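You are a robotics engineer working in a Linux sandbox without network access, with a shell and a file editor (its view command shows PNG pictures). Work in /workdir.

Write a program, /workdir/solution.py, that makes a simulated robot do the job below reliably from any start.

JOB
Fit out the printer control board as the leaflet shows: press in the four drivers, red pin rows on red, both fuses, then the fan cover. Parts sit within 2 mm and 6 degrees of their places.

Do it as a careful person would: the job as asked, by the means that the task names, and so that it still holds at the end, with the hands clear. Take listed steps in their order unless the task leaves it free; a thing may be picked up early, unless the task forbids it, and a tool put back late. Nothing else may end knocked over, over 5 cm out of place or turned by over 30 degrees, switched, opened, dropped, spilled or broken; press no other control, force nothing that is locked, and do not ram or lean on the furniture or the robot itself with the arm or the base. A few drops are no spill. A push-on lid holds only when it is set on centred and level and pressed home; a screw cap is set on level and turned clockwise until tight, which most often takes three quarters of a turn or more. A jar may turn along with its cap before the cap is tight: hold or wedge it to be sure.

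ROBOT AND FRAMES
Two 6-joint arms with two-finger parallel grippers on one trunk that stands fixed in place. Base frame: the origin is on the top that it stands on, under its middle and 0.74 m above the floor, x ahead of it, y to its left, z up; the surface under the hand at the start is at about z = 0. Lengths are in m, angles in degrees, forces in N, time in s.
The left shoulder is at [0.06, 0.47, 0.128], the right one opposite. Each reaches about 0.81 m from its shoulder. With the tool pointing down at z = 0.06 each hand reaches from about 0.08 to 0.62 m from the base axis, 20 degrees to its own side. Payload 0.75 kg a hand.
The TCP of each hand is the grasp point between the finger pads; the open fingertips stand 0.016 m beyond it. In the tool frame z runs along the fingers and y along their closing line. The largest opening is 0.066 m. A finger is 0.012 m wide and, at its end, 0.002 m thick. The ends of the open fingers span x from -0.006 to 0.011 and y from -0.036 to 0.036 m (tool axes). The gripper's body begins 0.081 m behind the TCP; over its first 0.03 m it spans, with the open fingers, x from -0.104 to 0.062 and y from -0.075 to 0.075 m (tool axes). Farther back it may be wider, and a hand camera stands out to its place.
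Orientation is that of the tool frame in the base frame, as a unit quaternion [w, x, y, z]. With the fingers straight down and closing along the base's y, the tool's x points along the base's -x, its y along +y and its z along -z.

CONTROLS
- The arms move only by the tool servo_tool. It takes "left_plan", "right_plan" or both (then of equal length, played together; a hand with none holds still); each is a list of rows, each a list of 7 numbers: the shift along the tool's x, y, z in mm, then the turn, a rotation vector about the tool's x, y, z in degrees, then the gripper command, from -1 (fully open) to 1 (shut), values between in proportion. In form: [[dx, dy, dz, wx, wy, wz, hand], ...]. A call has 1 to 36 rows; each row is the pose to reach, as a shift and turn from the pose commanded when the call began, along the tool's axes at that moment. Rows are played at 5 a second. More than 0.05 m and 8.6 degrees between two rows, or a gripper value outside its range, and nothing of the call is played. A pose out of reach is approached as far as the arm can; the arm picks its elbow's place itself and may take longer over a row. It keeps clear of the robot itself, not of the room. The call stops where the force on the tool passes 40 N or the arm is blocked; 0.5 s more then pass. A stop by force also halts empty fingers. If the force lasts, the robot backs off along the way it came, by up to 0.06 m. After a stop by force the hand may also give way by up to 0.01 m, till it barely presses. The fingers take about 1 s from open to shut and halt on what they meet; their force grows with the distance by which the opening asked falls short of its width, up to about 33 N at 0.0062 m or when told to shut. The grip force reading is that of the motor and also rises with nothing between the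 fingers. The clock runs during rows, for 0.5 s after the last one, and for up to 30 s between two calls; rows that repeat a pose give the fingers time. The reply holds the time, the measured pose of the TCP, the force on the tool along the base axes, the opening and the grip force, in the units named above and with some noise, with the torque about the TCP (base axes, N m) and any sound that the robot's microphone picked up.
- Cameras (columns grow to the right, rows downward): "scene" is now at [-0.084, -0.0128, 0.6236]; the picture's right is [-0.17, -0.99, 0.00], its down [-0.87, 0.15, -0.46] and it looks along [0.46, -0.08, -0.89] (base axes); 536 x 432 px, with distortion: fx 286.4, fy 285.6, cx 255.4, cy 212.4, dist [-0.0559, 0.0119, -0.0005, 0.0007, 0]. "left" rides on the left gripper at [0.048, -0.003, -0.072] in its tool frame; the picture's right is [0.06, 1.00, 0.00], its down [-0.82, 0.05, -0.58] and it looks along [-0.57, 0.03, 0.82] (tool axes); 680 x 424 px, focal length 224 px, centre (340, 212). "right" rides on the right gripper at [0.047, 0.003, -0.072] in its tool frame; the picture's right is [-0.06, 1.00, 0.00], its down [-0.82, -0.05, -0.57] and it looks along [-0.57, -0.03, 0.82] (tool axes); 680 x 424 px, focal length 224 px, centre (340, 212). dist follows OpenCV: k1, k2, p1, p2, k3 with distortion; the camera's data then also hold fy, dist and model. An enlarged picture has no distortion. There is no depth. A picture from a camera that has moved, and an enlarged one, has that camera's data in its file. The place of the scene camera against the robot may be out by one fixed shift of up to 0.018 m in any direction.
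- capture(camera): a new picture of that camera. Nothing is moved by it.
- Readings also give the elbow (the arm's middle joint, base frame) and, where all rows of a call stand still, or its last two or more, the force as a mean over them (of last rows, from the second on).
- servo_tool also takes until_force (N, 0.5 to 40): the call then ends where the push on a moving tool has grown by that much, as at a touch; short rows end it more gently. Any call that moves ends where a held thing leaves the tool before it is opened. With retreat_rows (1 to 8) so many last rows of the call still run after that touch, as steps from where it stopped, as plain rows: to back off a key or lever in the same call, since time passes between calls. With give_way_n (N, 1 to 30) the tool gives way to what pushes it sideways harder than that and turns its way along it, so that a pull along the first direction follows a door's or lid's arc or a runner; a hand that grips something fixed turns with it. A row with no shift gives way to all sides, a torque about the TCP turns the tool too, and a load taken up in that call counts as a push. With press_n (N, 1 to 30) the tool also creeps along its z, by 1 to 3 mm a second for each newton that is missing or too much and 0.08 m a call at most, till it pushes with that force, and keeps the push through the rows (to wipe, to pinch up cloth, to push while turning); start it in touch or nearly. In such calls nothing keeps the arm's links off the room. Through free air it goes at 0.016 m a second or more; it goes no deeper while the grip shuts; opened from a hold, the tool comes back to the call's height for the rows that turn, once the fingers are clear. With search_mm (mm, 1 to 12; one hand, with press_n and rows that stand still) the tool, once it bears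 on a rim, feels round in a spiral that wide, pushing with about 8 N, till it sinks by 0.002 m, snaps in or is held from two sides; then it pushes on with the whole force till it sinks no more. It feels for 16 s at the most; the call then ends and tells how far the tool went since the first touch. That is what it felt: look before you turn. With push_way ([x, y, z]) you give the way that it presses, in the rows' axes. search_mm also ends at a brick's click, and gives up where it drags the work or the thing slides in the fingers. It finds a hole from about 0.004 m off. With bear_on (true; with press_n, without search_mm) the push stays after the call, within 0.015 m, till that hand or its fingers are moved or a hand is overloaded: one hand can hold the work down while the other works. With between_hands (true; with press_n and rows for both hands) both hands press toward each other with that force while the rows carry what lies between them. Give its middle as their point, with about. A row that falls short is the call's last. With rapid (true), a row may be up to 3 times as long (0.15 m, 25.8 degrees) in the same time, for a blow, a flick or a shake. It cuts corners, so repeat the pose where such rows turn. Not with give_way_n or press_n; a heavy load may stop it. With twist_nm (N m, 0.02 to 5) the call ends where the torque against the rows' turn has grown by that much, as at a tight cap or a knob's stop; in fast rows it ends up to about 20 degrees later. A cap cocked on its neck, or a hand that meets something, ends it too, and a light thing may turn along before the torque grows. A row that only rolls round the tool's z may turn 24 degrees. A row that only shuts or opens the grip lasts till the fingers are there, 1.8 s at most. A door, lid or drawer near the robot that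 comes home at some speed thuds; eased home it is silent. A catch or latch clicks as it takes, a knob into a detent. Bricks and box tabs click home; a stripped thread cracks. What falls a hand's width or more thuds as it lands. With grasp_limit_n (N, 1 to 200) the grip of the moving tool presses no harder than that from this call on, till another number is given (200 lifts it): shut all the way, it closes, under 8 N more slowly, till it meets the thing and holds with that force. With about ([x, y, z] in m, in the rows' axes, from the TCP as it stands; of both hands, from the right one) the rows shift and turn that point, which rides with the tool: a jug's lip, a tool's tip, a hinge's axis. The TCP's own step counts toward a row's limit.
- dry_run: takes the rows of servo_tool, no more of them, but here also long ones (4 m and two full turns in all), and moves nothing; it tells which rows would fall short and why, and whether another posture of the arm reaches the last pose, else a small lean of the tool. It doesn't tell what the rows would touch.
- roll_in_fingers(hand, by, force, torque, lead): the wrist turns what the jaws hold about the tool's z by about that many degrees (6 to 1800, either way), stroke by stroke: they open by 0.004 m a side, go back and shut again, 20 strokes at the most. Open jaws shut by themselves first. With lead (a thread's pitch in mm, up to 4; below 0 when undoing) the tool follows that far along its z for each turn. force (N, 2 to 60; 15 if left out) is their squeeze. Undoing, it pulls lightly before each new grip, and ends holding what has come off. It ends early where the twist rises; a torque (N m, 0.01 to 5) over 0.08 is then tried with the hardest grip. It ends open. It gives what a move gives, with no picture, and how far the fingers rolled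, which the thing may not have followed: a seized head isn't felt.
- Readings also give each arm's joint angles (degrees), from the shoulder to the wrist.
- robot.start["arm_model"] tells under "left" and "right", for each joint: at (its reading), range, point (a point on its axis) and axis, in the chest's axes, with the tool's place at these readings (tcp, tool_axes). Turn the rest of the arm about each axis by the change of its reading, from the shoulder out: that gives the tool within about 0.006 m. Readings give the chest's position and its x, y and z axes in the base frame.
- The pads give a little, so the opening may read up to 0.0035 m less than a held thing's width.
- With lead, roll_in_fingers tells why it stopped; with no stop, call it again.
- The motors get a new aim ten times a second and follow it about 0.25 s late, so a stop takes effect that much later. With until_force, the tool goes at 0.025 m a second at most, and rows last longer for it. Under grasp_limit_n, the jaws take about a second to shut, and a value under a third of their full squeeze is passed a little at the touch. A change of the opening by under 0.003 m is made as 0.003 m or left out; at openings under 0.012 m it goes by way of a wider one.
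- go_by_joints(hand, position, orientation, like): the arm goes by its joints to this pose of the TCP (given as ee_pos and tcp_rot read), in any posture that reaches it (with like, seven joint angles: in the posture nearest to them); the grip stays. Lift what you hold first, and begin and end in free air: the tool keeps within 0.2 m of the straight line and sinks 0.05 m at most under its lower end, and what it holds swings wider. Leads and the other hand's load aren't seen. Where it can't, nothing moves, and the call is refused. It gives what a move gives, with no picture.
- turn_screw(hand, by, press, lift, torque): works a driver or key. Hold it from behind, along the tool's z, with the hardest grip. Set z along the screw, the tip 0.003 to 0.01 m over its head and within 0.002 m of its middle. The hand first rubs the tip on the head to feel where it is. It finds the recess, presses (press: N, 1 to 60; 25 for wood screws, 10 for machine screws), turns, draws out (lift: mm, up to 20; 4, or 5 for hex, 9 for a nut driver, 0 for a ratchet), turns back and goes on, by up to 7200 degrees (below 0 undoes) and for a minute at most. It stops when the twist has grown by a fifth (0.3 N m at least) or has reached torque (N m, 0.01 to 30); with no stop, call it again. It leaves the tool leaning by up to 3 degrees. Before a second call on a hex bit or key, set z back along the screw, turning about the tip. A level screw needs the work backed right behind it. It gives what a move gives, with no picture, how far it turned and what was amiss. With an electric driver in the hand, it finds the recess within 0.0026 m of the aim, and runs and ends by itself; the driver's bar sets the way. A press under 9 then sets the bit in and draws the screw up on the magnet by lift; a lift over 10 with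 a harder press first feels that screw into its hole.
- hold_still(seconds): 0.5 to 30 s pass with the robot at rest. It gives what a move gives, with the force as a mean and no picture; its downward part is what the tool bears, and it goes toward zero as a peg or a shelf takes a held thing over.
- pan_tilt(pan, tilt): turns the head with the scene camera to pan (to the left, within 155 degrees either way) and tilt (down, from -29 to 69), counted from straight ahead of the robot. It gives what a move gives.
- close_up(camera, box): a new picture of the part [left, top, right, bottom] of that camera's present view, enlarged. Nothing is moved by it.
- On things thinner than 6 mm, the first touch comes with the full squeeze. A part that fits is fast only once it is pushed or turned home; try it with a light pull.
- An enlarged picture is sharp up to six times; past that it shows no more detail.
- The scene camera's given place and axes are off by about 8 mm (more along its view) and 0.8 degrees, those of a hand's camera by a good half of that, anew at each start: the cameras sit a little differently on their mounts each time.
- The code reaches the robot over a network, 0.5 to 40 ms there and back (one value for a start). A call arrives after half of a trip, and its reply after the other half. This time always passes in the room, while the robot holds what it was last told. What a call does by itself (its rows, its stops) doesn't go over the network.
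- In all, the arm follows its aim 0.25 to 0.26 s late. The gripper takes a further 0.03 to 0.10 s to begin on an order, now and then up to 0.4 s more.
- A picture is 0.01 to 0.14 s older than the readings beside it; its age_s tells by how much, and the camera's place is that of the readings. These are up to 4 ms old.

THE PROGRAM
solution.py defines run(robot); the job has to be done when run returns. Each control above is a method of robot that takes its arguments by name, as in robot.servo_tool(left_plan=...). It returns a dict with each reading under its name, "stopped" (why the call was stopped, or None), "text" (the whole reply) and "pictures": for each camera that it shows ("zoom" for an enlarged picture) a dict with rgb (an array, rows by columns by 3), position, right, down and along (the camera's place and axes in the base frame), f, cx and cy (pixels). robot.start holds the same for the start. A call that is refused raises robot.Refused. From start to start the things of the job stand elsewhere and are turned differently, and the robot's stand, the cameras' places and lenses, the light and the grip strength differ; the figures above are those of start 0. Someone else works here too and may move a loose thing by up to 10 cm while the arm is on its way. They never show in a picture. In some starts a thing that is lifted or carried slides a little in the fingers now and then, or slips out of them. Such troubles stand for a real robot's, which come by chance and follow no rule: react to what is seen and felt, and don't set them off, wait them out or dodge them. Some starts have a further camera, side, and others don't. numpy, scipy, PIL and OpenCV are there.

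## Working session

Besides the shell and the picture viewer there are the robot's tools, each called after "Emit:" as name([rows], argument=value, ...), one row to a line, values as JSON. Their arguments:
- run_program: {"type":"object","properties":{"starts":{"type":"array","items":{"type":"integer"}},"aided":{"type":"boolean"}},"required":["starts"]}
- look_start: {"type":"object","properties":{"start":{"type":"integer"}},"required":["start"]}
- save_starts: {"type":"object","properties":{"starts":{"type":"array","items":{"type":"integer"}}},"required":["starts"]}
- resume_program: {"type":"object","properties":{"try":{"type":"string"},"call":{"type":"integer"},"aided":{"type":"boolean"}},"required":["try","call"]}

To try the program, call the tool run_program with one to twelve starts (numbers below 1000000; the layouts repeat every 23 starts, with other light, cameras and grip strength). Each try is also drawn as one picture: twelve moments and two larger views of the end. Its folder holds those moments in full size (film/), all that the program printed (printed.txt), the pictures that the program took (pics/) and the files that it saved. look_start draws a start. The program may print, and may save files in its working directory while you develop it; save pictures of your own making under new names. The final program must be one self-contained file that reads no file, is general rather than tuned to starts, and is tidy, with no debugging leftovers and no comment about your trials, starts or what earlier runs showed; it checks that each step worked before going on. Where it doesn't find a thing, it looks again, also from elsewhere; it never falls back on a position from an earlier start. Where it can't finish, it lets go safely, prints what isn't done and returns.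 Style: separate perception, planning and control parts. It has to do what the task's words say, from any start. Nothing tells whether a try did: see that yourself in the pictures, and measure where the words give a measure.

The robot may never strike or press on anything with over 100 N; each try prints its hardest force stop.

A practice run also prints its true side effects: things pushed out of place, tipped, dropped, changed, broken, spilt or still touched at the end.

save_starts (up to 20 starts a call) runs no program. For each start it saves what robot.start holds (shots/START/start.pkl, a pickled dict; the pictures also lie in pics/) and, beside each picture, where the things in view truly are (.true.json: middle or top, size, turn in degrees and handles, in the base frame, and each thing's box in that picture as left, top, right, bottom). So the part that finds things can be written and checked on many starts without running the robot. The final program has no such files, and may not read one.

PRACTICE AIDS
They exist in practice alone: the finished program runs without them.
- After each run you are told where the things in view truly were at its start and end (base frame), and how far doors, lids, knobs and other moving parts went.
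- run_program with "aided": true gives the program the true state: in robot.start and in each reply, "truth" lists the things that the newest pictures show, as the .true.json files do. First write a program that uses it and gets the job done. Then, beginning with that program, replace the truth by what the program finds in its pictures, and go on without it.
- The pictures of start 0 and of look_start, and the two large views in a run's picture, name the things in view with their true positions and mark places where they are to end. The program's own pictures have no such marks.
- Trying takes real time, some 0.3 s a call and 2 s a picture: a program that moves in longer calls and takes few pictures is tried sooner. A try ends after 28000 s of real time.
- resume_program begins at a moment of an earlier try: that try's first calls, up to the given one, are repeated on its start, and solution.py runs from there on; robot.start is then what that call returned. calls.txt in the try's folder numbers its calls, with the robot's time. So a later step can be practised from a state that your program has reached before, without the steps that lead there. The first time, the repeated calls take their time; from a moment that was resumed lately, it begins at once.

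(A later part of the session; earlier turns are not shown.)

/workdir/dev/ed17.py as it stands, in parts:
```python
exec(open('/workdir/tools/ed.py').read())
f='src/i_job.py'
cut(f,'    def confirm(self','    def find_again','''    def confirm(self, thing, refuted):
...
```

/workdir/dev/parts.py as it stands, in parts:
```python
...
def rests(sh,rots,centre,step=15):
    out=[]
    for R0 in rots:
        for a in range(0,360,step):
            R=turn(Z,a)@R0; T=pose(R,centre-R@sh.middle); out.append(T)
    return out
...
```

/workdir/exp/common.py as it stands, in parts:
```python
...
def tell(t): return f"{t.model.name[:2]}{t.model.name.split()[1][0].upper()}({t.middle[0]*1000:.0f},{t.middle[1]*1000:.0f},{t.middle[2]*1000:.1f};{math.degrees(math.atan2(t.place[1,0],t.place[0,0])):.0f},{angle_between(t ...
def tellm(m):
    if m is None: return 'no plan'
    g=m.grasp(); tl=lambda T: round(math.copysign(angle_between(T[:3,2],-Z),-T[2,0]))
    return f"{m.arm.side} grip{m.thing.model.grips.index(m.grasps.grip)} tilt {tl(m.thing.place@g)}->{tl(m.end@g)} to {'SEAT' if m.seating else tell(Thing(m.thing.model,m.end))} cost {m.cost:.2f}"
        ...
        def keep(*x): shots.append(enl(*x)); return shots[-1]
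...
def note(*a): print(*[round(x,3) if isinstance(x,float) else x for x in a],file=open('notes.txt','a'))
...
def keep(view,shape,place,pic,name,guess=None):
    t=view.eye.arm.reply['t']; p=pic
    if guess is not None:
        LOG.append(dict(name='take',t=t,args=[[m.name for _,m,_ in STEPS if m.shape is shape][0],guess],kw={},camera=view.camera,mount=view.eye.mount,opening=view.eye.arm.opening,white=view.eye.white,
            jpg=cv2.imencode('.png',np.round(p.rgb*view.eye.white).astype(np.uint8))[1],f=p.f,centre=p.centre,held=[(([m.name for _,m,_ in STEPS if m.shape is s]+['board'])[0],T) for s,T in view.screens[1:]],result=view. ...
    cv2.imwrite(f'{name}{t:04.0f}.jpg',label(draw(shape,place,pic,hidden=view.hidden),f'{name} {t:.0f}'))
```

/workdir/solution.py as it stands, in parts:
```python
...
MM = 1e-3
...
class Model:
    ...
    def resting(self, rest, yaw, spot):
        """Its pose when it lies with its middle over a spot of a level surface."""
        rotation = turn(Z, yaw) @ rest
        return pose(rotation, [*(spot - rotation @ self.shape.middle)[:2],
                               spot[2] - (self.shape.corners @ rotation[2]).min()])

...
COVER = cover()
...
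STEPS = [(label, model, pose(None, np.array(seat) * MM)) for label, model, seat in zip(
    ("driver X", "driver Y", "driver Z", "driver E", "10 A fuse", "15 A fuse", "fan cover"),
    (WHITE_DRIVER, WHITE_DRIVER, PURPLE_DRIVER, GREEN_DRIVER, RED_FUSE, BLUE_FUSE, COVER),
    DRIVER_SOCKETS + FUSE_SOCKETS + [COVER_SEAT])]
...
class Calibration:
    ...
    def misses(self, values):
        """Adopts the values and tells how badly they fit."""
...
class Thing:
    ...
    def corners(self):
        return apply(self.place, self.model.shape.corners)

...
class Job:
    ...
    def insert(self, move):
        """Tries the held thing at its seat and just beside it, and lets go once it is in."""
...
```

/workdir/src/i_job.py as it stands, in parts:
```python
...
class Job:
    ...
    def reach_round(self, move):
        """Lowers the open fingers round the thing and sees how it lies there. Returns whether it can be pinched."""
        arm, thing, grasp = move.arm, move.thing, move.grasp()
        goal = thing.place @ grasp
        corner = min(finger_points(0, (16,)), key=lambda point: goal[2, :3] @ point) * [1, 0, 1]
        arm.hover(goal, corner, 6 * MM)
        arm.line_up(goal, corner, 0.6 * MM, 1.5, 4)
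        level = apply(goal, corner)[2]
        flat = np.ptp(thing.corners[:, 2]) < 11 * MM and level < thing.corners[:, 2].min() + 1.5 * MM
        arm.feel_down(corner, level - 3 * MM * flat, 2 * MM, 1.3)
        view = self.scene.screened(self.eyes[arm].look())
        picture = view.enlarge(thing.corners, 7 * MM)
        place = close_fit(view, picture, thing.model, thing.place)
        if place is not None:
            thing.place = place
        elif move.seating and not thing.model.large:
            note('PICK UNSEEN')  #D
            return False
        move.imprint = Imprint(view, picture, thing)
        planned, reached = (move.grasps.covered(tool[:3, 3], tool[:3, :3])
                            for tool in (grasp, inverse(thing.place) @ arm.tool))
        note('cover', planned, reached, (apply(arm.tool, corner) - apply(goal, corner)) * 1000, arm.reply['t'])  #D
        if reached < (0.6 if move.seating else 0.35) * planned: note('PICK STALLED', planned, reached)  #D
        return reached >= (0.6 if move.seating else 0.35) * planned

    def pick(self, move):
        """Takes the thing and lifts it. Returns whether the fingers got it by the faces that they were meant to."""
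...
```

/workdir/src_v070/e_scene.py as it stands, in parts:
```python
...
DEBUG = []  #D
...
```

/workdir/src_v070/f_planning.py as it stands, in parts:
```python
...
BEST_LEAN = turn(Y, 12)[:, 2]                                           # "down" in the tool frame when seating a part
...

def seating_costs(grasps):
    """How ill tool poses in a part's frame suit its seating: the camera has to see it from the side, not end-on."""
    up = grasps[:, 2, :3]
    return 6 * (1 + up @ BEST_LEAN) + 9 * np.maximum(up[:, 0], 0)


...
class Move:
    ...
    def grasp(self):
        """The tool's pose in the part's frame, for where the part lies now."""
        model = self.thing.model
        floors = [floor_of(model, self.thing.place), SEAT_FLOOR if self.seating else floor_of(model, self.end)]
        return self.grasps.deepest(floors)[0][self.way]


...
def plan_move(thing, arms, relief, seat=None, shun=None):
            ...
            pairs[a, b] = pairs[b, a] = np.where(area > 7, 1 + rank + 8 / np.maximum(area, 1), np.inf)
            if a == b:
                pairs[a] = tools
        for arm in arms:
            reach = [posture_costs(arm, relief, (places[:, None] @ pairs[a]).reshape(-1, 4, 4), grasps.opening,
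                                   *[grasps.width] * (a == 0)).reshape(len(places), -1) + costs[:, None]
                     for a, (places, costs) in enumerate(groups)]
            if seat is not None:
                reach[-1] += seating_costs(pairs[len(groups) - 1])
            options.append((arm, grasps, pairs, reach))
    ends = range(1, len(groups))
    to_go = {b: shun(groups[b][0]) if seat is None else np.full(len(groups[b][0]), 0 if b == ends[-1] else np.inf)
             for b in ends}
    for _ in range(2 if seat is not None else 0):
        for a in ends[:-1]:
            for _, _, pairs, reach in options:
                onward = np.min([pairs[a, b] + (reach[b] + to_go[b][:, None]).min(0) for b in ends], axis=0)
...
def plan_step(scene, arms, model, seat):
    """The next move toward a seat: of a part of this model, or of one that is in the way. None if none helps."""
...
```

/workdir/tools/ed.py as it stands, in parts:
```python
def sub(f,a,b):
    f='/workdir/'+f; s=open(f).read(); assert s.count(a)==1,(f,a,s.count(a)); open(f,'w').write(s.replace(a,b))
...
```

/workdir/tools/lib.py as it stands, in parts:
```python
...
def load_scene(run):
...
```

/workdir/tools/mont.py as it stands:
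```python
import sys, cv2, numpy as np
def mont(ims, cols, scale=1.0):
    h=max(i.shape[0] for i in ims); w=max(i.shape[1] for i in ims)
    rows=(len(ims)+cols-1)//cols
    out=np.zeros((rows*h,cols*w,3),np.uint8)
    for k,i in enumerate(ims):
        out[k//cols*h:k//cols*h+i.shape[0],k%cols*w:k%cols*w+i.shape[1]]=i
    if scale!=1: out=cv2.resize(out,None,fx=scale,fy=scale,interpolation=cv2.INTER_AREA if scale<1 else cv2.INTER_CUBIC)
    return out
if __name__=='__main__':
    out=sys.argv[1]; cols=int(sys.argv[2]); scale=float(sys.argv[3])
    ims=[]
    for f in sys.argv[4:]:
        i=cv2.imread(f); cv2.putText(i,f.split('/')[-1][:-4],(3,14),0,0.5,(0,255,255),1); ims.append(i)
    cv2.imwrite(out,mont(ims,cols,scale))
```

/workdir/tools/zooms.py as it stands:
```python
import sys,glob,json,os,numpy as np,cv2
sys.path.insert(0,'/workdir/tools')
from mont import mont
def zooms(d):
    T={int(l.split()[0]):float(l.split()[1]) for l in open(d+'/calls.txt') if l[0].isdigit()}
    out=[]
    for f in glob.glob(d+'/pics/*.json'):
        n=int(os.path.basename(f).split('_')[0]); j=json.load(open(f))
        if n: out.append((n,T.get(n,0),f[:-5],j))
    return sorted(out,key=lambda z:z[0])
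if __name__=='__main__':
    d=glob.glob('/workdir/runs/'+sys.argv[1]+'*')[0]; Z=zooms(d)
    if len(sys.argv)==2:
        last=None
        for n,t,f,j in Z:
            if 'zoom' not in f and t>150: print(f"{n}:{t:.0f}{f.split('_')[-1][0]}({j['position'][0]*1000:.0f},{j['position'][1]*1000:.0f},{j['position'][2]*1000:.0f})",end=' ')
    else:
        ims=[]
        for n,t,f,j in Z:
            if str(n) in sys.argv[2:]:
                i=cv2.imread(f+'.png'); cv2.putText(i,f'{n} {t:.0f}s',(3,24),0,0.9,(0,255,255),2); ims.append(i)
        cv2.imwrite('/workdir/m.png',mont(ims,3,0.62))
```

```bash
cd /workdir; cat > dev/ed18.py <<'E'
exec(open('/workdir/tools/ed.py').read())
f='src/f_planning.py'
sub(f,'''def seating_costs(grasps):
    """How ill tool poses in a part's frame suit its seating: the camera has to see it from the side, not end-on."""
    up = grasps[:, 2, :3]
    return 6 * (1 + up @ BEST_LEAN) + 9 * np.maximum(up[:, 0], 0)
''','''def seating_costs(arm, grasps):
    """How ill tool poses in a part's frame suit its seating: the camera has to see it from the side, not end-on.

    An arm that keeps missing gives way to the other one.
    """
    up = grasps[:, 2, :3]
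    return 6 * (1 + up @ BEST_LEAN) + 9 * np.maximum(up[:, 0], 0) + 0.8 * max(len(arm.misses) - 2, 0)
''')
sub(f,'seating_costs(pairs[','seating_costs(arm, pairs[')
f='src/i_job.py'
sub(f,'''        return reached >= (0.6 if move.seating else 0.35) * planned
''','''        if len(arm.misses) > 7 and thing.corners[:, 2].min() < 1 * MM:      # on the table, even a poor pinch is tried
            return True
        return reached >= (0.6 if move.seating else 0.35) * planned
''')
E
python3 dev/ed18.py; cat > dev/sw.py <<'E'
exec(open('/workdir/tools/lib.py').read())
sc,arms=load_scene('067_start303@0182')
sc.loose=[t for t in sc.loose if t.model is COVER]
steps=[(m,sc.board@s) for _,m,s in STEPS]
sc.seated=[Thing(m,s) for m,s in steps[:5]]
m,seat=steps[5]; th=Thing(m,m.resting(m.rests[0],100,np.array([0.25,-0.30,0]))); sc.loose.append(th)
for k in range(12):
    mv=plan_step(sc,arms,m,seat); print(len(arms[0].misses),tell(th),tellm(mv),flush=True)
    if mv.seating:
        if mv.arm.side=='left': break
        mv.arm.misses.append(th.place@mv.grasp())
    else: th.place=mv.end
E
time timeout 100 python3 dev/sw.py; ./build.sh; awk 'length>120' solution.py; grep -c "note(\|DEBUG\|keep(\|#D" solution.py; python3 -c "import solution; print('ok')"; diff solution_v070.py solution.py
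```

```text
0 blF(250,-300,2.2;100,87) right grip0 tilt 1->1 to blF(250,-300,2.2;0,87) cost 4.18
0 blF(250,-300,2.2;0,87) right grip0 tilt -43->44 to SEAT cost 2.95
1 blF(250,-300,2.2;0,87) right grip0 tilt 1->1 to blF(400,-330,2.2;-80,87) cost 4.18
1 blF(400,-330,2.2;-80,87) right grip0 tilt -43->44 to SEAT cost 2.95
2 blF(400,-330,2.2;-80,87) right grip0 tilt 1->1 to blF(390,-240,2.2;120,87) cost 4.18
2 blF(390,-240,2.2;120,87) right grip0 tilt -43->44 to SEAT cost 2.95
3 blF(390,-240,2.2;120,87) right grip0 tilt 1->1 to blF(150,-40,2.2;20,87) cost 4.62
3 blF(150,-40,2.2;20,87) left grip0 tilt -35->52 to SEAT cost 3.40
2363 solution.py
0
ok
1369,1370c1369,1373
< def seating_costs(grasps):
<     """How ill tool poses in a part's frame suit its seating: the camera has to see it from the side, not end-on."""
---
> def seating_costs(arm, grasps):
>     """How ill tool poses in a part's frame suit its seating: the camera has to see it from the side, not end-on.
> 
>     An arm that keeps missing gives way to the other one.
>     """
1372c1375
<     return 6 * (1 + up @ BEST_LEAN) + 9 * np.maximum(up[:, 0], 0)
---
>     return 6 * (1 + up @ BEST_LEAN) + 9 * np.maximum(up[:, 0], 0) + 0.8 * max(len(arm.misses) - 2, 0)
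1530c1533
<                 reach[-1] += seating_costs(pairs[len(groups) - 1])
---
>                 reach[-1] += seating_costs(arm, pairs[len(groups) - 1])
2052a2056,2057
>         if len(arm.misses) > 7 and thing.corners[:, 2].min() < 1 * MM:      # on the table, even a poor pinch is tried
>             return True
real	0m20.262s
user	0m18.975s
sys	0m1.389s
```

Emit:
run_program(starts=[326,334,335,336,337,338])

```text
start 326: the program ran to its end; ended at 995 s after 821 calls; force stops 0; side effects: none; picture: runs/072_start326/film.png
truly, at the start (base frame, m): white motor driver middle [0.186, -0.239, 0.008], turned 58.0 degrees; white motor driver middle [0.409, -0.21, 0.008], turned -5.0 degrees; purple motor driver middle [0.427, 0.118, 0.008], turned -91.0 degrees; green motor driver middle [0.226, 0.019, 0.008], turned -131.0 degrees; red blade fuse middle [0.196, -0.049, 0.002], turned 132.0 degrees; blue blade fuse middle [0.377, 0.071, 0.006], turned 4.0 degrees; fan cover middle [0.186, 0.186, 0.024], turned 75.0 degrees; fuse holder middle [0.235, -0.148, 0.006], turned -90.0 degrees; yellow air duct middle [0.364, 0.281, 0.011], turned -90.0 degrees; green air duct middle [0.42, 0.291, 0.011], turned -90.0 degrees; fan shroud middle [0.39, 0.36, 0.023], turned -90.0 degrees; control board leaflet middle [0.598, 0.057, 0.133], turned -94.0 degrees; carriage front plate middle [0.27, 0.375, 0.014], turned -90.0 degrees; hot end middle [0.403, 0.425, 0.011], turned -90.0 degrees; hot end clamp middle [0.425, 0.49, 0.013], turned -90.0 degrees; wheel spacer middle [0.217, 0.499, 0.005], turned 90.0 degrees
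truly, at the end (base frame, m): red blade fuse middle [0.276, 0.065, 0.022], turned -90.0 degrees; blue blade fuse middle [0.276, 0.025, 0.022], turned 90.0 degrees; fan cover middle [0.328, 0.02, 0.034], turned 90.0 degrees; carriage front plate middle [0.27, 0.375, 0.014], turned -90.0 degrees; wheel spacer middle [0.217, 0.499, 0.005], turned 90.0 degrees; fan shroud middle [0.39, 0.36, 0.023], turned -90.0 degrees; hot end middle [0.403, 0.425, 0.011], turned -90.0 degrees; wheel spacer middle [0.217, 0.543, 0.005], turned 90.0 degrees; carriage back plate middle [0.31, 0.565, 0.027], turned -90.0 degrees; yellow air duct middle [0.364, 0.281, 0.011], turned -90.0 degrees; hot end clamp middle [0.425, 0.49, 0.013], turned -90.0 degrees; wheel spacer middle [0.217, 0.587, 0.005], turned 90.0 degrees; green air duct middle [0.42, 0.291, 0.011], turned -90.0 degrees; hot end fan middle [0.425, 0.565, 0.005], turned -90.0 degrees; fan guard middle [0.425, 0.637, 0.004], turned -90.0 degrees; fuse holder middle [0.235, -0.148, 0.006], turned -90.0 degrees
All parts are pressed home.

start 334: the program ran to its end; ended at 1435 s after 1107 calls; force stops 0; side effects: none; picture: runs/072_start334/film.png
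truly, at the start (base frame, m): white motor driver middle [0.316, -0.26, 0.008], turned 131.0 degrees; white motor driver middle [0.138, -0.076, 0.008], turned 77.0 degrees; purple motor driver middle [0.458, -0.179, 0.008], turned -154.0 degrees; green motor driver middle [0.065, -0.12, 0.008], turned -178.0 degrees; red blade fuse middle [0.477, -0.111, 0.002], turned -79.0 degrees; blue blade fuse middle [0.181, -0.211, 0.002], turned -152.0 degrees; fan cover middle [0.271, 0.048, 0.029], turned 29.0 degrees; yellow air duct middle [0.364, 0.231, 0.011], turned -90.0 degrees; green air duct middle [0.42, 0.241, 0.011], turned -90.0 degrees; fuse holder middle [0.235, -0.198, 0.006], turned -90.0 degrees; control board leaflet middle [0.612, -0.084, 0.133], turned -90.0 degrees; fan shroud middle [0.39, 0.31, 0.023], turned -90.0 degrees; carriage front plate middle [0.27, 0.325, 0.014], turned -90.0 degrees; hot end middle [0.403, 0.375, 0.011], turned -90.0 degrees; hot end clamp middle [0.425, 0.44, 0.013], turned -90.0 degrees
truly, at the end (base frame, m): white motor driver middle [0.328, 0.018, 0.025], turned -90.0 degrees; white motor driver middle [0.328, -0.014, 0.025], turned -90.0 degrees; purple motor driver middle [0.328, -0.046, 0.025], turned -90.0 degrees; green motor driver middle [0.328, -0.078, 0.025], turned -90.0 degrees; red blade fuse middle [0.276, 0.015, 0.023], turned -90.0 degrees; blue blade fuse middle [0.276, -0.025, 0.022], turned 90.0 degrees; fan cover middle [0.328, -0.03, 0.034], turned 90.0 degrees; wheel spacer middle [0.217, 0.449, 0.005], turned 90.0 degrees; wheel spacer middle [0.217, 0.493, 0.005], turned 90.0 degrees; carriage back plate middle [0.31, 0.515, 0.027], turned -90.0 degrees; carriage front plate middle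 [0.27, 0.325, 0.014], turned -90.0 degrees; hot end middle [0.403, 0.375, 0.011], turned -90.0 degrees; hot end clamp middle [0.425, 0.44, 0.013], turned -90.0 degrees; fan shroud middle [0.39, 0.31, 0.023], turned -90.0 degrees; hot end fan middle [0.425, 0.515, 0.005], turned -90.0 degrees; yellow air duct middle [0.364, 0.231, 0.011], turned -90.0 degrees
Looking again: the white driver is not where it was
Looking again: the left arm stopped: stopped in row 8 (left hand): the held thing left the tool; the commanded pose is now the measured one
Looking again: the left arm stopped: stopped in row 27 (left hand): the held thing left the tool; the commanded pose is now the measured one
All parts are pressed home.

start 335: the program ran to its end; ended at 1115 s after 911 calls; force stops 0; side effects: none; picture: runs/072_start335/film.png
truly, at the start (base frame, m): white motor driver middle [0.425, -0.146, 0.008], turned -34.0 degrees; white motor driver middle [0.363, -0.191, 0.008], turned 135.0 degrees; purple motor driver middle [0.18, 0.008, 0.008], turned 2.0 degrees; green motor driver middle [0.416, -0.085, 0.008], turned 71.0 degrees; red blade fuse middle [0.175, -0.055, 0.002], turned -49.0 degrees; blue blade fuse middle [0.249, 0.123, 0.002], turned 62.0 degrees; fan cover middle [0.419, 0.032, 0.024], turned 131.0 degrees; yellow air duct middle [0.364, 0.231, 0.011], turned -90.0 degrees; fuse holder middle [0.235, -0.198, 0.006], turned -90.0 degrees; green air duct middle [0.42, 0.241, 0.011], turned -90.0 degrees; control board leaflet middle [0.623, -0.024, 0.133], turned -91.0 degrees; fan shroud middle [0.39, 0.31, 0.023], turned -90.0 degrees; carriage front plate middle [0.27, 0.325, 0.014], turned -90.0 degrees; hot end middle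 [0.403, 0.375, 0.011], turned -90.0 degrees; hot end clamp middle [0.425, 0.44, 0.013], turned -90.0 degrees
truly, at the end (base frame, m): white motor driver middle [0.328, -0.014, 0.025], turned -90.0 degrees; white motor driver middle [0.328, 0.018, 0.025], turned -90.0 degrees; purple motor driver middle [0.328, -0.046, 0.025], turned -90.0 degrees; green motor driver middle [0.328, -0.078, 0.025], turned -90.0 degrees; red blade fuse middle [0.276, 0.015, 0.022], turned 90.0 degrees; blue blade fuse middle [0.276, -0.025, 0.022], turned 90.0 degrees; fan cover middle [0.328, -0.03, 0.034], turned 90.0 degrees; wheel spacer middle [0.217, 0.449, 0.005], turned 90.0 degrees; carriage front plate middle [0.27, 0.325, 0.014], turned -90.0 degrees; wheel spacer middle [0.217, 0.493, 0.005], turned 90.0 degrees; carriage back plate middle [0.31, 0.515, 0.027], turned -90.0 degrees; hot end middle [0.403, 0.375, 0.011], turned -90.0 degrees; wheel spacer middle [0.217, 0.537, 0.005], turned 90.0 degrees; hot end clamp middle [0.425, 0.44, 0.013], turned -90.0 degrees; fan shroud middle [0.39, 0.31, 0.023], turned -90.0 degrees; wheel spacer middle [0.217, 0.581, 0.005], turned 90.0 degrees
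All parts are pressed home.

start 336: the program ran to its end; ended at 1850 s after 1313 calls; force stops 0; side effects: none; picture: runs/072_start336/film.png
truly, at the start (base frame, m): white motor driver middle [0.279, -0.215, 0.008], turned 95.0 degrees; white motor driver middle [0.425, -0.19, 0.008], turned 66.0 degrees; purple motor driver middle [0.326, 0.165, 0.008], turned 35.0 degrees; green motor driver middle [0.42, -0.073, 0.008], turned -56.0 degrees; red blade fuse middle [0.183, -0.073, 0.002], turned 162.0 degrees; blue blade fuse middle [0.431, 0.092, 0.002], turned -48.0 degrees; fan cover middle [0.128, 0.133, 0.024], turned -66.0 degrees; fuse holder middle [0.235, -0.148, 0.006], turned -90.0 degrees; yellow air duct middle [0.364, 0.281, 0.011], turned -90.0 degrees; green air duct middle [0.42, 0.291, 0.011], turned -90.0 degrees; control board leaflet middle [0.608, -0.034, 0.133], turned -88.0 degrees; fan shroud middle [0.39, 0.36, 0.023], turned -90.0 degrees; carriage front plate middle [0.27, 0.375, 0.014], turned -90.0 degrees; hot end middle [0.403, 0.425, 0.011], turned -90.0 degrees; hot end clamp middle [0.425, 0.49, 0.013], turned -90.0 degrees; wheel spacer middle [0.217, 0.499, 0.005], turned 90.0 degrees
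truly, at the end (base frame, m): red blade fuse middle [0.276, 0.065, 0.022], turned 90.0 degrees; blue blade fuse middle [0.276, 0.025, 0.022], turned 90.0 degrees; fan cover middle [0.328, 0.02, 0.034], turned -90.0 degrees; carriage front plate middle [0.27, 0.375, 0.014], turned -90.0 degrees; wheel spacer middle [0.217, 0.499, 0.005], turned 90.0 degrees; fan shroud middle [0.39, 0.36, 0.023], turned -90.0 degrees; hot end middle [0.403, 0.425, 0.011], turned -90.0 degrees; wheel spacer middle [0.217, 0.543, 0.005], turned 90.0 degrees; carriage back plate middle [0.31, 0.565, 0.027], turned -90.0 degrees; yellow air duct middle [0.364, 0.281, 0.011], turned -90.0 degrees; hot end clamp middle [0.425, 0.49, 0.013], turned -90.0 degrees; wheel spacer middle [0.217, 0.587, 0.005], turned 90.0 degrees; green air duct middle [0.42, 0.291, 0.011], turned -90.0 degrees; wheel spacer middle [0.217, 0.631, 0.005], turned 90.0 degrees; hot end fan middle [0.425, 0.565, 0.005], turned -90.0 degrees; fan guard middle [0.425, 0.637, 0.004], turned -90.0 degrees
Looking again: the right arm stopped: stopped in row 4 (right hand): the held thing left the tool; the commanded pose is now the measured one
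Looking again: the right arm stopped: stopped in row 7 (right hand): the held thing left the tool; the commanded pose is now the measured one
All parts are pressed home.

start 337: the program ran to its end; ended at 1046 s after 864 calls; force stops 0; side effects: none; picture: runs/072_start337/film.png
truly, at the start (base frame, m): white motor driver middle [0.085, -0.079, 0.008], turned -68.0 degrees; white motor driver middle [0.189, 0.098, 0.008], turned 112.0 degrees; purple motor driver middle [0.431, 0.014, 0.008], turned -170.0 degrees; green motor driver middle [0.238, -0.263, 0.008], turned -72.0 degrees; red blade fuse middle [0.328, -0.175, 0.002], turned -99.0 degrees; blue blade fuse middle [0.174, -0.014, 0.002], turned -10.0 degrees; fan cover middle [0.304, 0.179, 0.024], turned -7.0 degrees; yellow air duct middle [0.364, 0.281, 0.011], turned -90.0 degrees; fuse holder middle [0.235, -0.148, 0.006], turned -90.0 degrees; green air duct middle [0.42, 0.291, 0.011], turned -90.0 degrees; fan shroud middle [0.39, 0.36, 0.023], turned -90.0 degrees; control board leaflet middle [0.578, -0.083, 0.133], turned -87.0 degrees; carriage front plate middle [0.27, 0.375, 0.014], turned -90.0 degrees; hot end middle [0.403, 0.425, 0.011], turned -90.0 degrees; hot end clamp middle [0.425, 0.49, 0.013], turned -90.0 degrees
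truly, at the end (base frame, m): red blade fuse middle [0.276, 0.065, 0.022], turned 90.0 degrees; blue blade fuse middle [0.276, 0.025, 0.022], turned 90.0 degrees; fan cover middle [0.328, 0.02, 0.034], turned 90.0 degrees; carriage front plate middle [0.27, 0.375, 0.014], turned -90.0 degrees; wheel spacer middle [0.217, 0.499, 0.005], turned 90.0 degrees; fan shroud middle [0.39, 0.36, 0.023], turned -90.0 degrees; hot end middle [0.403, 0.425, 0.011], turned -90.0 degrees; wheel spacer middle [0.217, 0.543, 0.005], turned 90.0 degrees; carriage back plate middle [0.31, 0.565, 0.027], turned -90.0 degrees; yellow air duct middle [0.364, 0.281, 0.011], turned -90.0 degrees; hot end clamp middle [0.425, 0.49, 0.013], turned -90.0 degrees; wheel spacer middle [0.217, 0.587, 0.005], turned 90.0 degrees; green air duct middle [0.42, 0.291, 0.011], turned -90.0 degrees; hot end fan middle [0.425, 0.565, 0.005], turned -90.0 degrees; wheel spacer middle [0.217, 0.631, 0.005], turned 90.0 degrees; fan guard middle [0.425, 0.637, 0.004], turned -90.0 degrees
All parts are pressed home.

start 338: the program ran to its end; ended at 1070 s after 874 calls; force stops 0; side effects: none; picture: runs/072_start338/film.png
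truly, at the start (base frame, m): white motor driver middle [0.176, -0.151, 0.008], turned 96.0 degrees; white motor driver middle [0.326, -0.183, 0.008], turned 49.0 degrees; purple motor driver middle [0.197, -0.036, 0.008], turned -135.0 degrees; green motor driver middle [0.392, -0.094, 0.008], turned -134.0 degrees; red blade fuse middle [0.216, 0.141, 0.002], turned -121.0 degrees; blue blade fuse middle [0.416, -0.152, 0.002], turned -83.0 degrees; fan cover middle [0.401, 0.163, 0.024], turned 166.0 degrees; yellow air duct middle [0.364, 0.281, 0.011], turned -90.0 degrees; green air duct middle [0.42, 0.291, 0.011], turned -90.0 degrees; fan shroud middle [0.39, 0.36, 0.023], turned -90.0 degrees; fuse holder middle [0.235, -0.148, 0.006], turned -90.0 degrees; carriage front plate middle [0.27, 0.375, 0.014], turned -90.0 degrees; control board leaflet middle [0.622, 0.022, 0.133], turned -89.0 degrees; hot end middle [0.403, 0.425, 0.011], turned -90.0 degrees; hot end clamp middle [0.425, 0.49, 0.013], turned -90.0 degrees; hot end fan middle [0.425, 0.565, 0.005], turned -90.0 degrees
truly, at the end (base frame, m): white motor driver middle [0.328, 0.036, 0.025], turned -90.0 degrees; white motor driver middle [0.328, 0.068, 0.025], turned -90.0 degrees; purple motor driver middle [0.328, 0.004, 0.025], turned -90.0 degrees; green motor driver middle [0.328, -0.028, 0.025], turned -90.0 degrees; red blade fuse middle [0.276, 0.065, 0.022], turned 90.0 degrees; blue blade fuse middle [0.276, 0.025, 0.022], turned 90.0 degrees; fan cover middle [0.328, 0.02, 0.034], turned 90.0 degrees; carriage front plate middle [0.27, 0.375, 0.014], turned -90.0 degrees; fan shroud middle [0.39, 0.36, 0.023], turned -90.0 degrees; hot end middle [0.403, 0.425, 0.011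], turned -90.0 degrees; carriage back plate middle [0.31, 0.565, 0.027], turned -90.0 degrees; hot end clamp middle [0.425, 0.49, 0.013], turned -90.0 degrees; yellow air duct middle [0.364, 0.281, 0.011], turned -90.0 degrees; green air duct middle [0.42, 0.291, 0.011], turned -90.0 degrees; hot end fan middle [0.425, 0.565, 0.005], turned -90.0 degrees; fan guard middle [0.425, 0.637, 0.004], turned -90.0 degrees
Looking again: the white driver is not where it was
All parts are pressed home.
```

```bash
cd /workdir; cmp solution.py runs/072_start338/solution.py && echo same; cat > dev/last.py <<'E'
import sys,glob,cv2
sys.path.insert(0,'/workdir/tools')
from zooms import zooms
from mont import mont
ims=[]
for r in ('072_start326','072_start336','072_start337','071_start328','071_start331','071_start333','071_start325','070_start317','070_start318','070_start319','070_start320','070_start322'):
    Z=[z for z in zooms('/workdir/runs/'+r) if 'zoom' in z[2]]
    i=cv2.imread(Z[-2][2]+'.png'); i=cv2.convertScaleAbs(i,alpha=1.35); cv2.putText(i,r[-3:],(3,24),0,0.9,(0,255,255),2); ims.append(i)
cv2.imwrite('/workdir/m.png',mont(ims,3,0.9))
E
timeout 100 python3 dev/last.py
```

```text
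same
```

View /workdir/m.png

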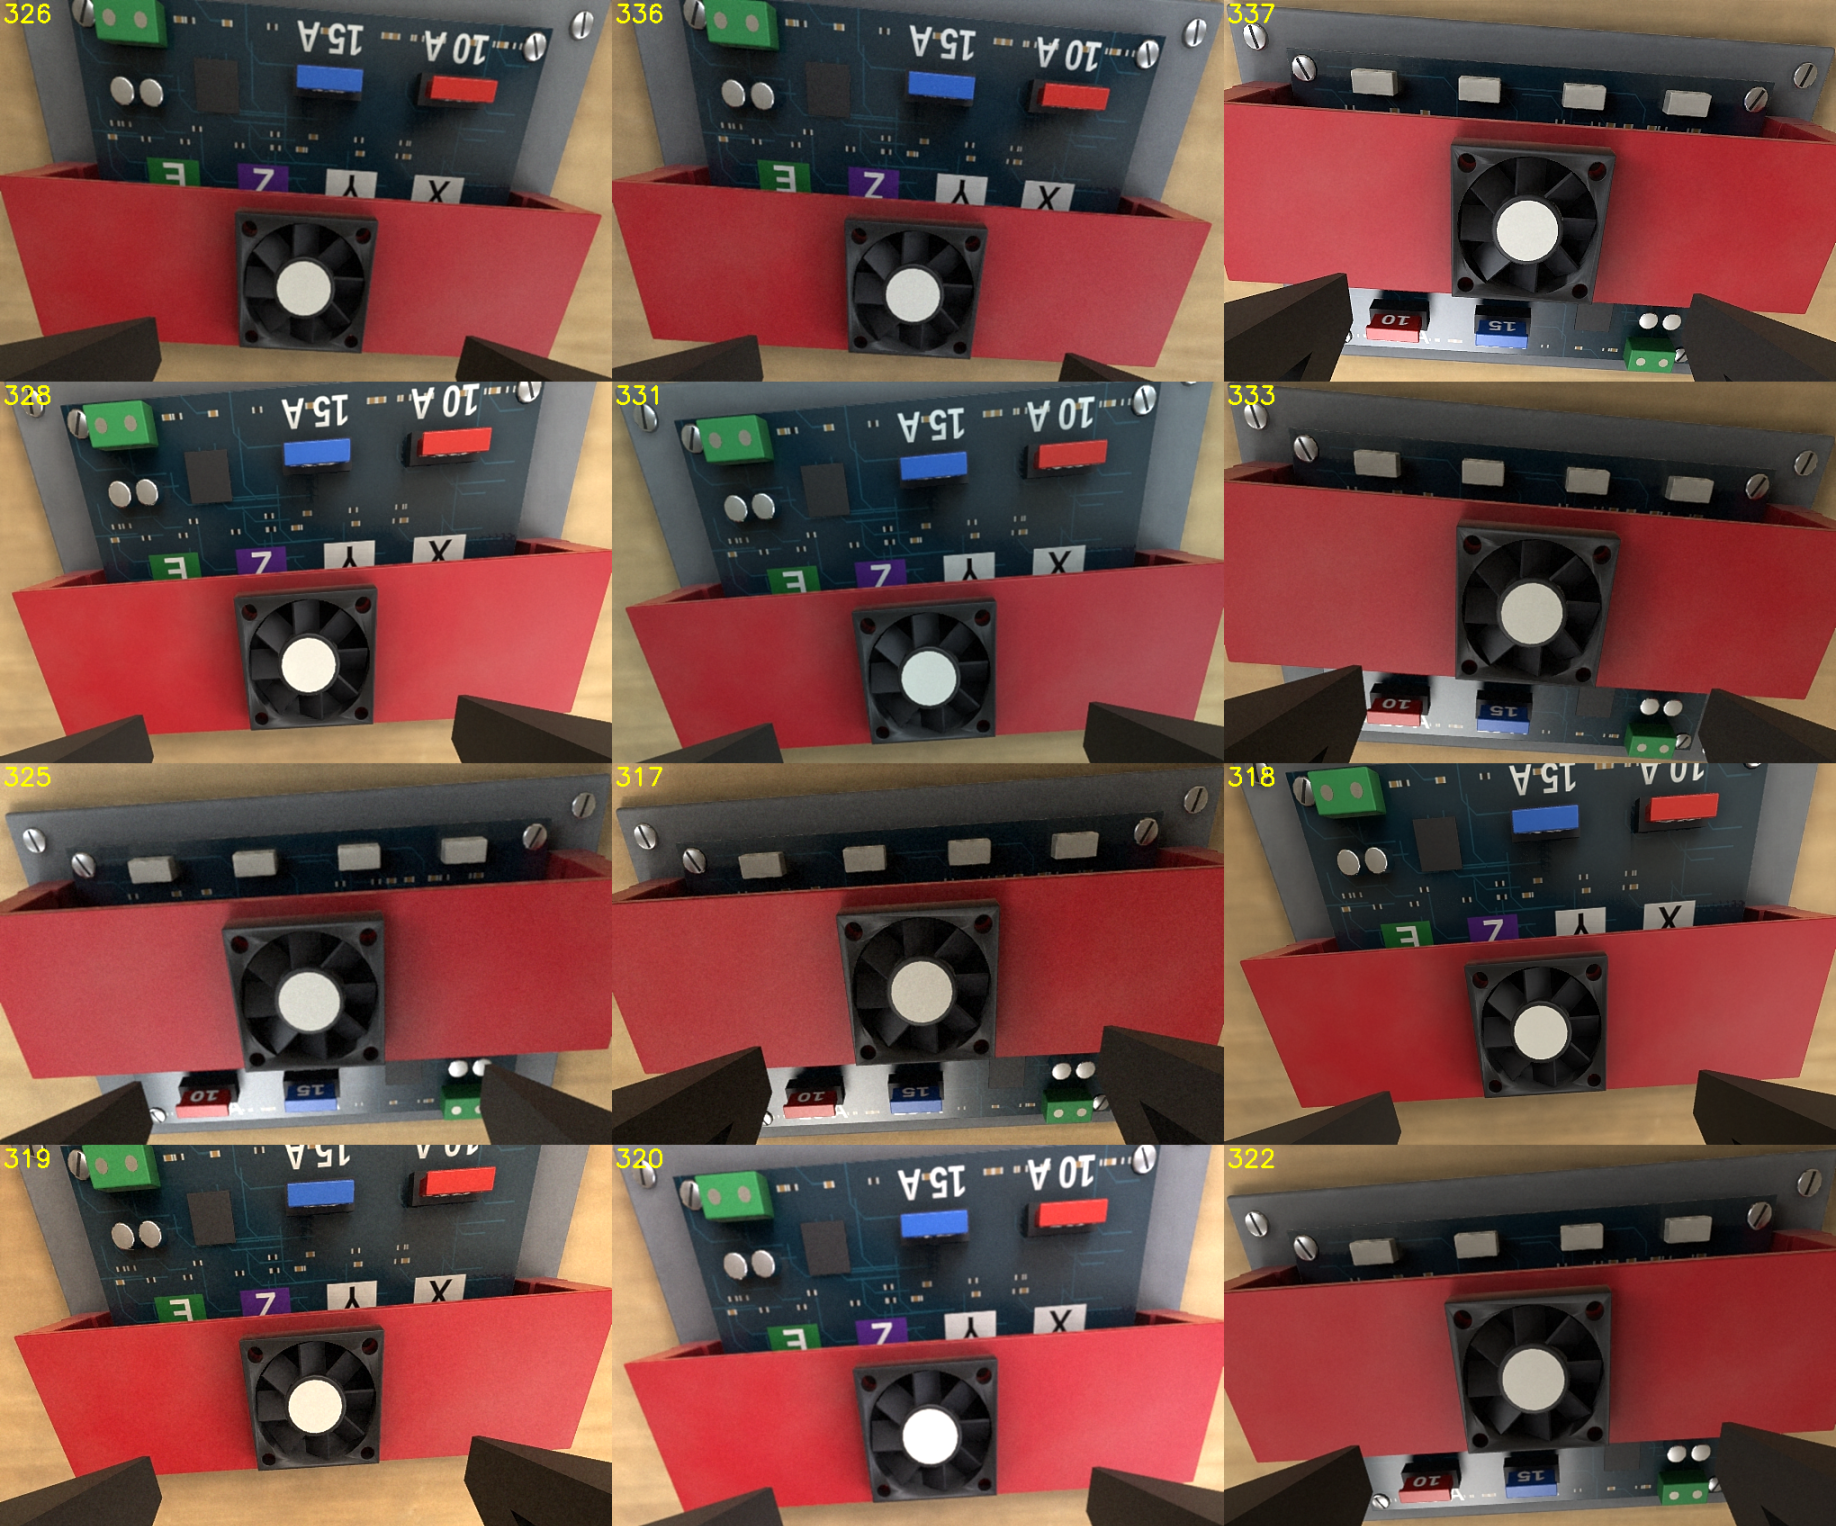

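```bash
cd /workdir; cat > dev/last2.py <<'E'
import sys,glob,cv2,numpy as np
sys.path.insert(0,'/workdir/tools')
from zooms import zooms
from mont import mont
ims=[]
for r in ('072_start326','072_start336','072_start337','071_start328','071_start331','071_start333','071_start325','070_start317','070_start318','070_start322'):
    A=zooms('/workdir/runs/'+r); pick=None
    for k in range(len(A)-4,0,-1):
        if 'zoom' not in A[k][2] and all('zoom' in A[k+j][2] for j in (1,2,3)) and (k+4==len(A) or 'zoom' not in A[k+4][2]):
            i=cv2.imread(A[k+2][2]+'.png').astype(int)
            if ((i[...,2]>2*i[...,1])&(i[...,2]>50)).mean()<0.02: pick=A[k+2]; break
    i=cv2.convertScaleAbs(cv2.imread(pick[2]+'.png'),alpha=1.4); cv2.putText(i,f'{r[-3:]} {pick[1]:.0f}s',(3,24),0,0.9,(0,255,255),2); ims.append(i)
cv2.imwrite('/workdir/m.png',mont(ims,3,0.9))
E
timeout 100 python3 dev/last2.py
```

```text
(no output)
```

View /workdir/m.png

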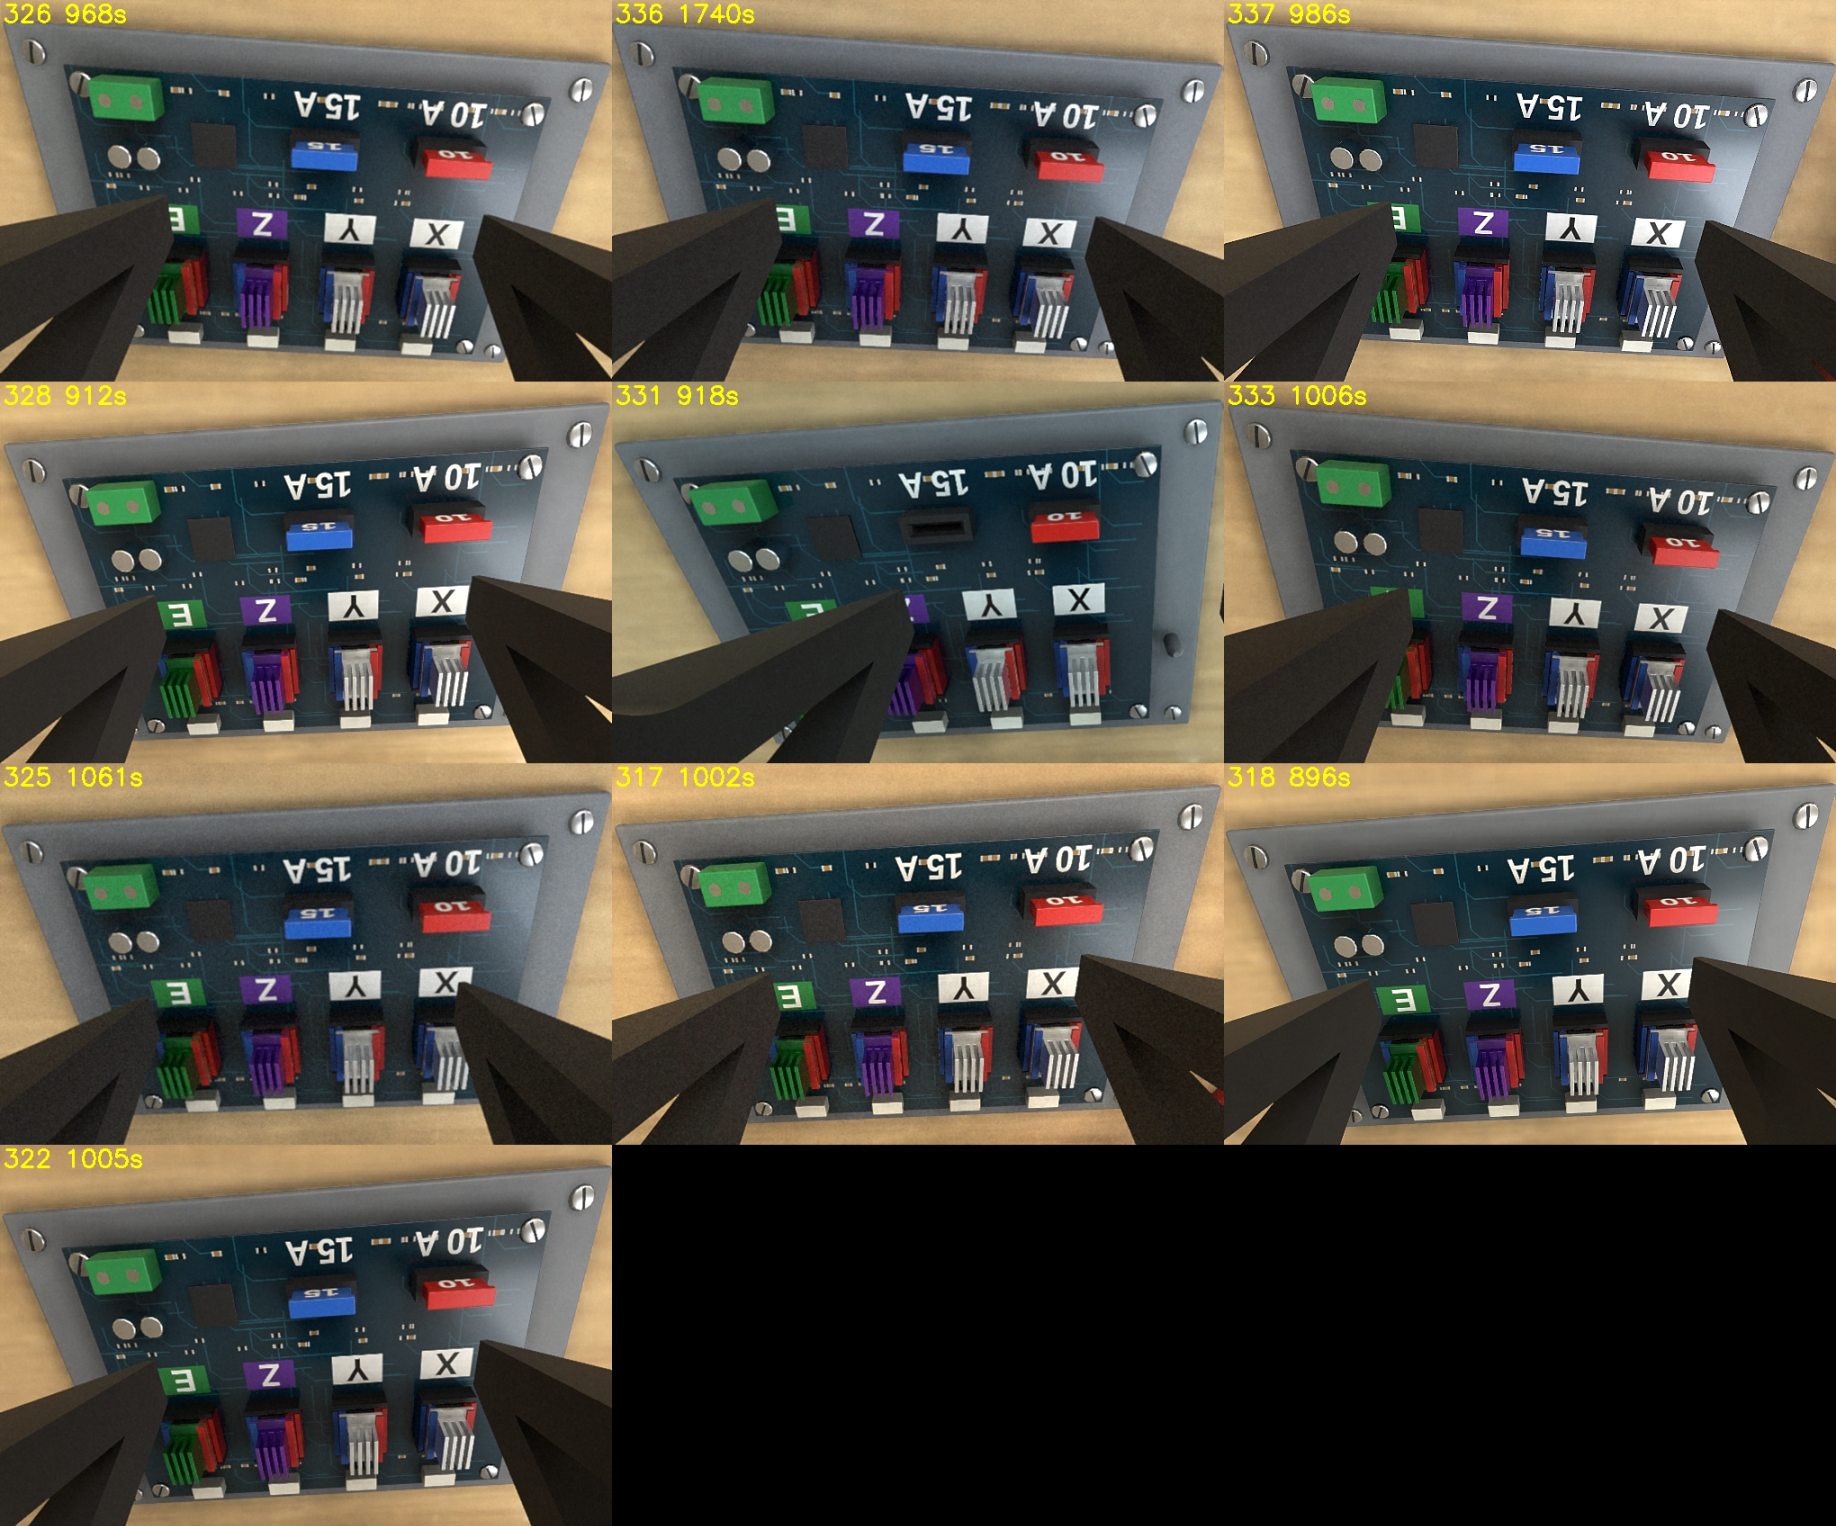

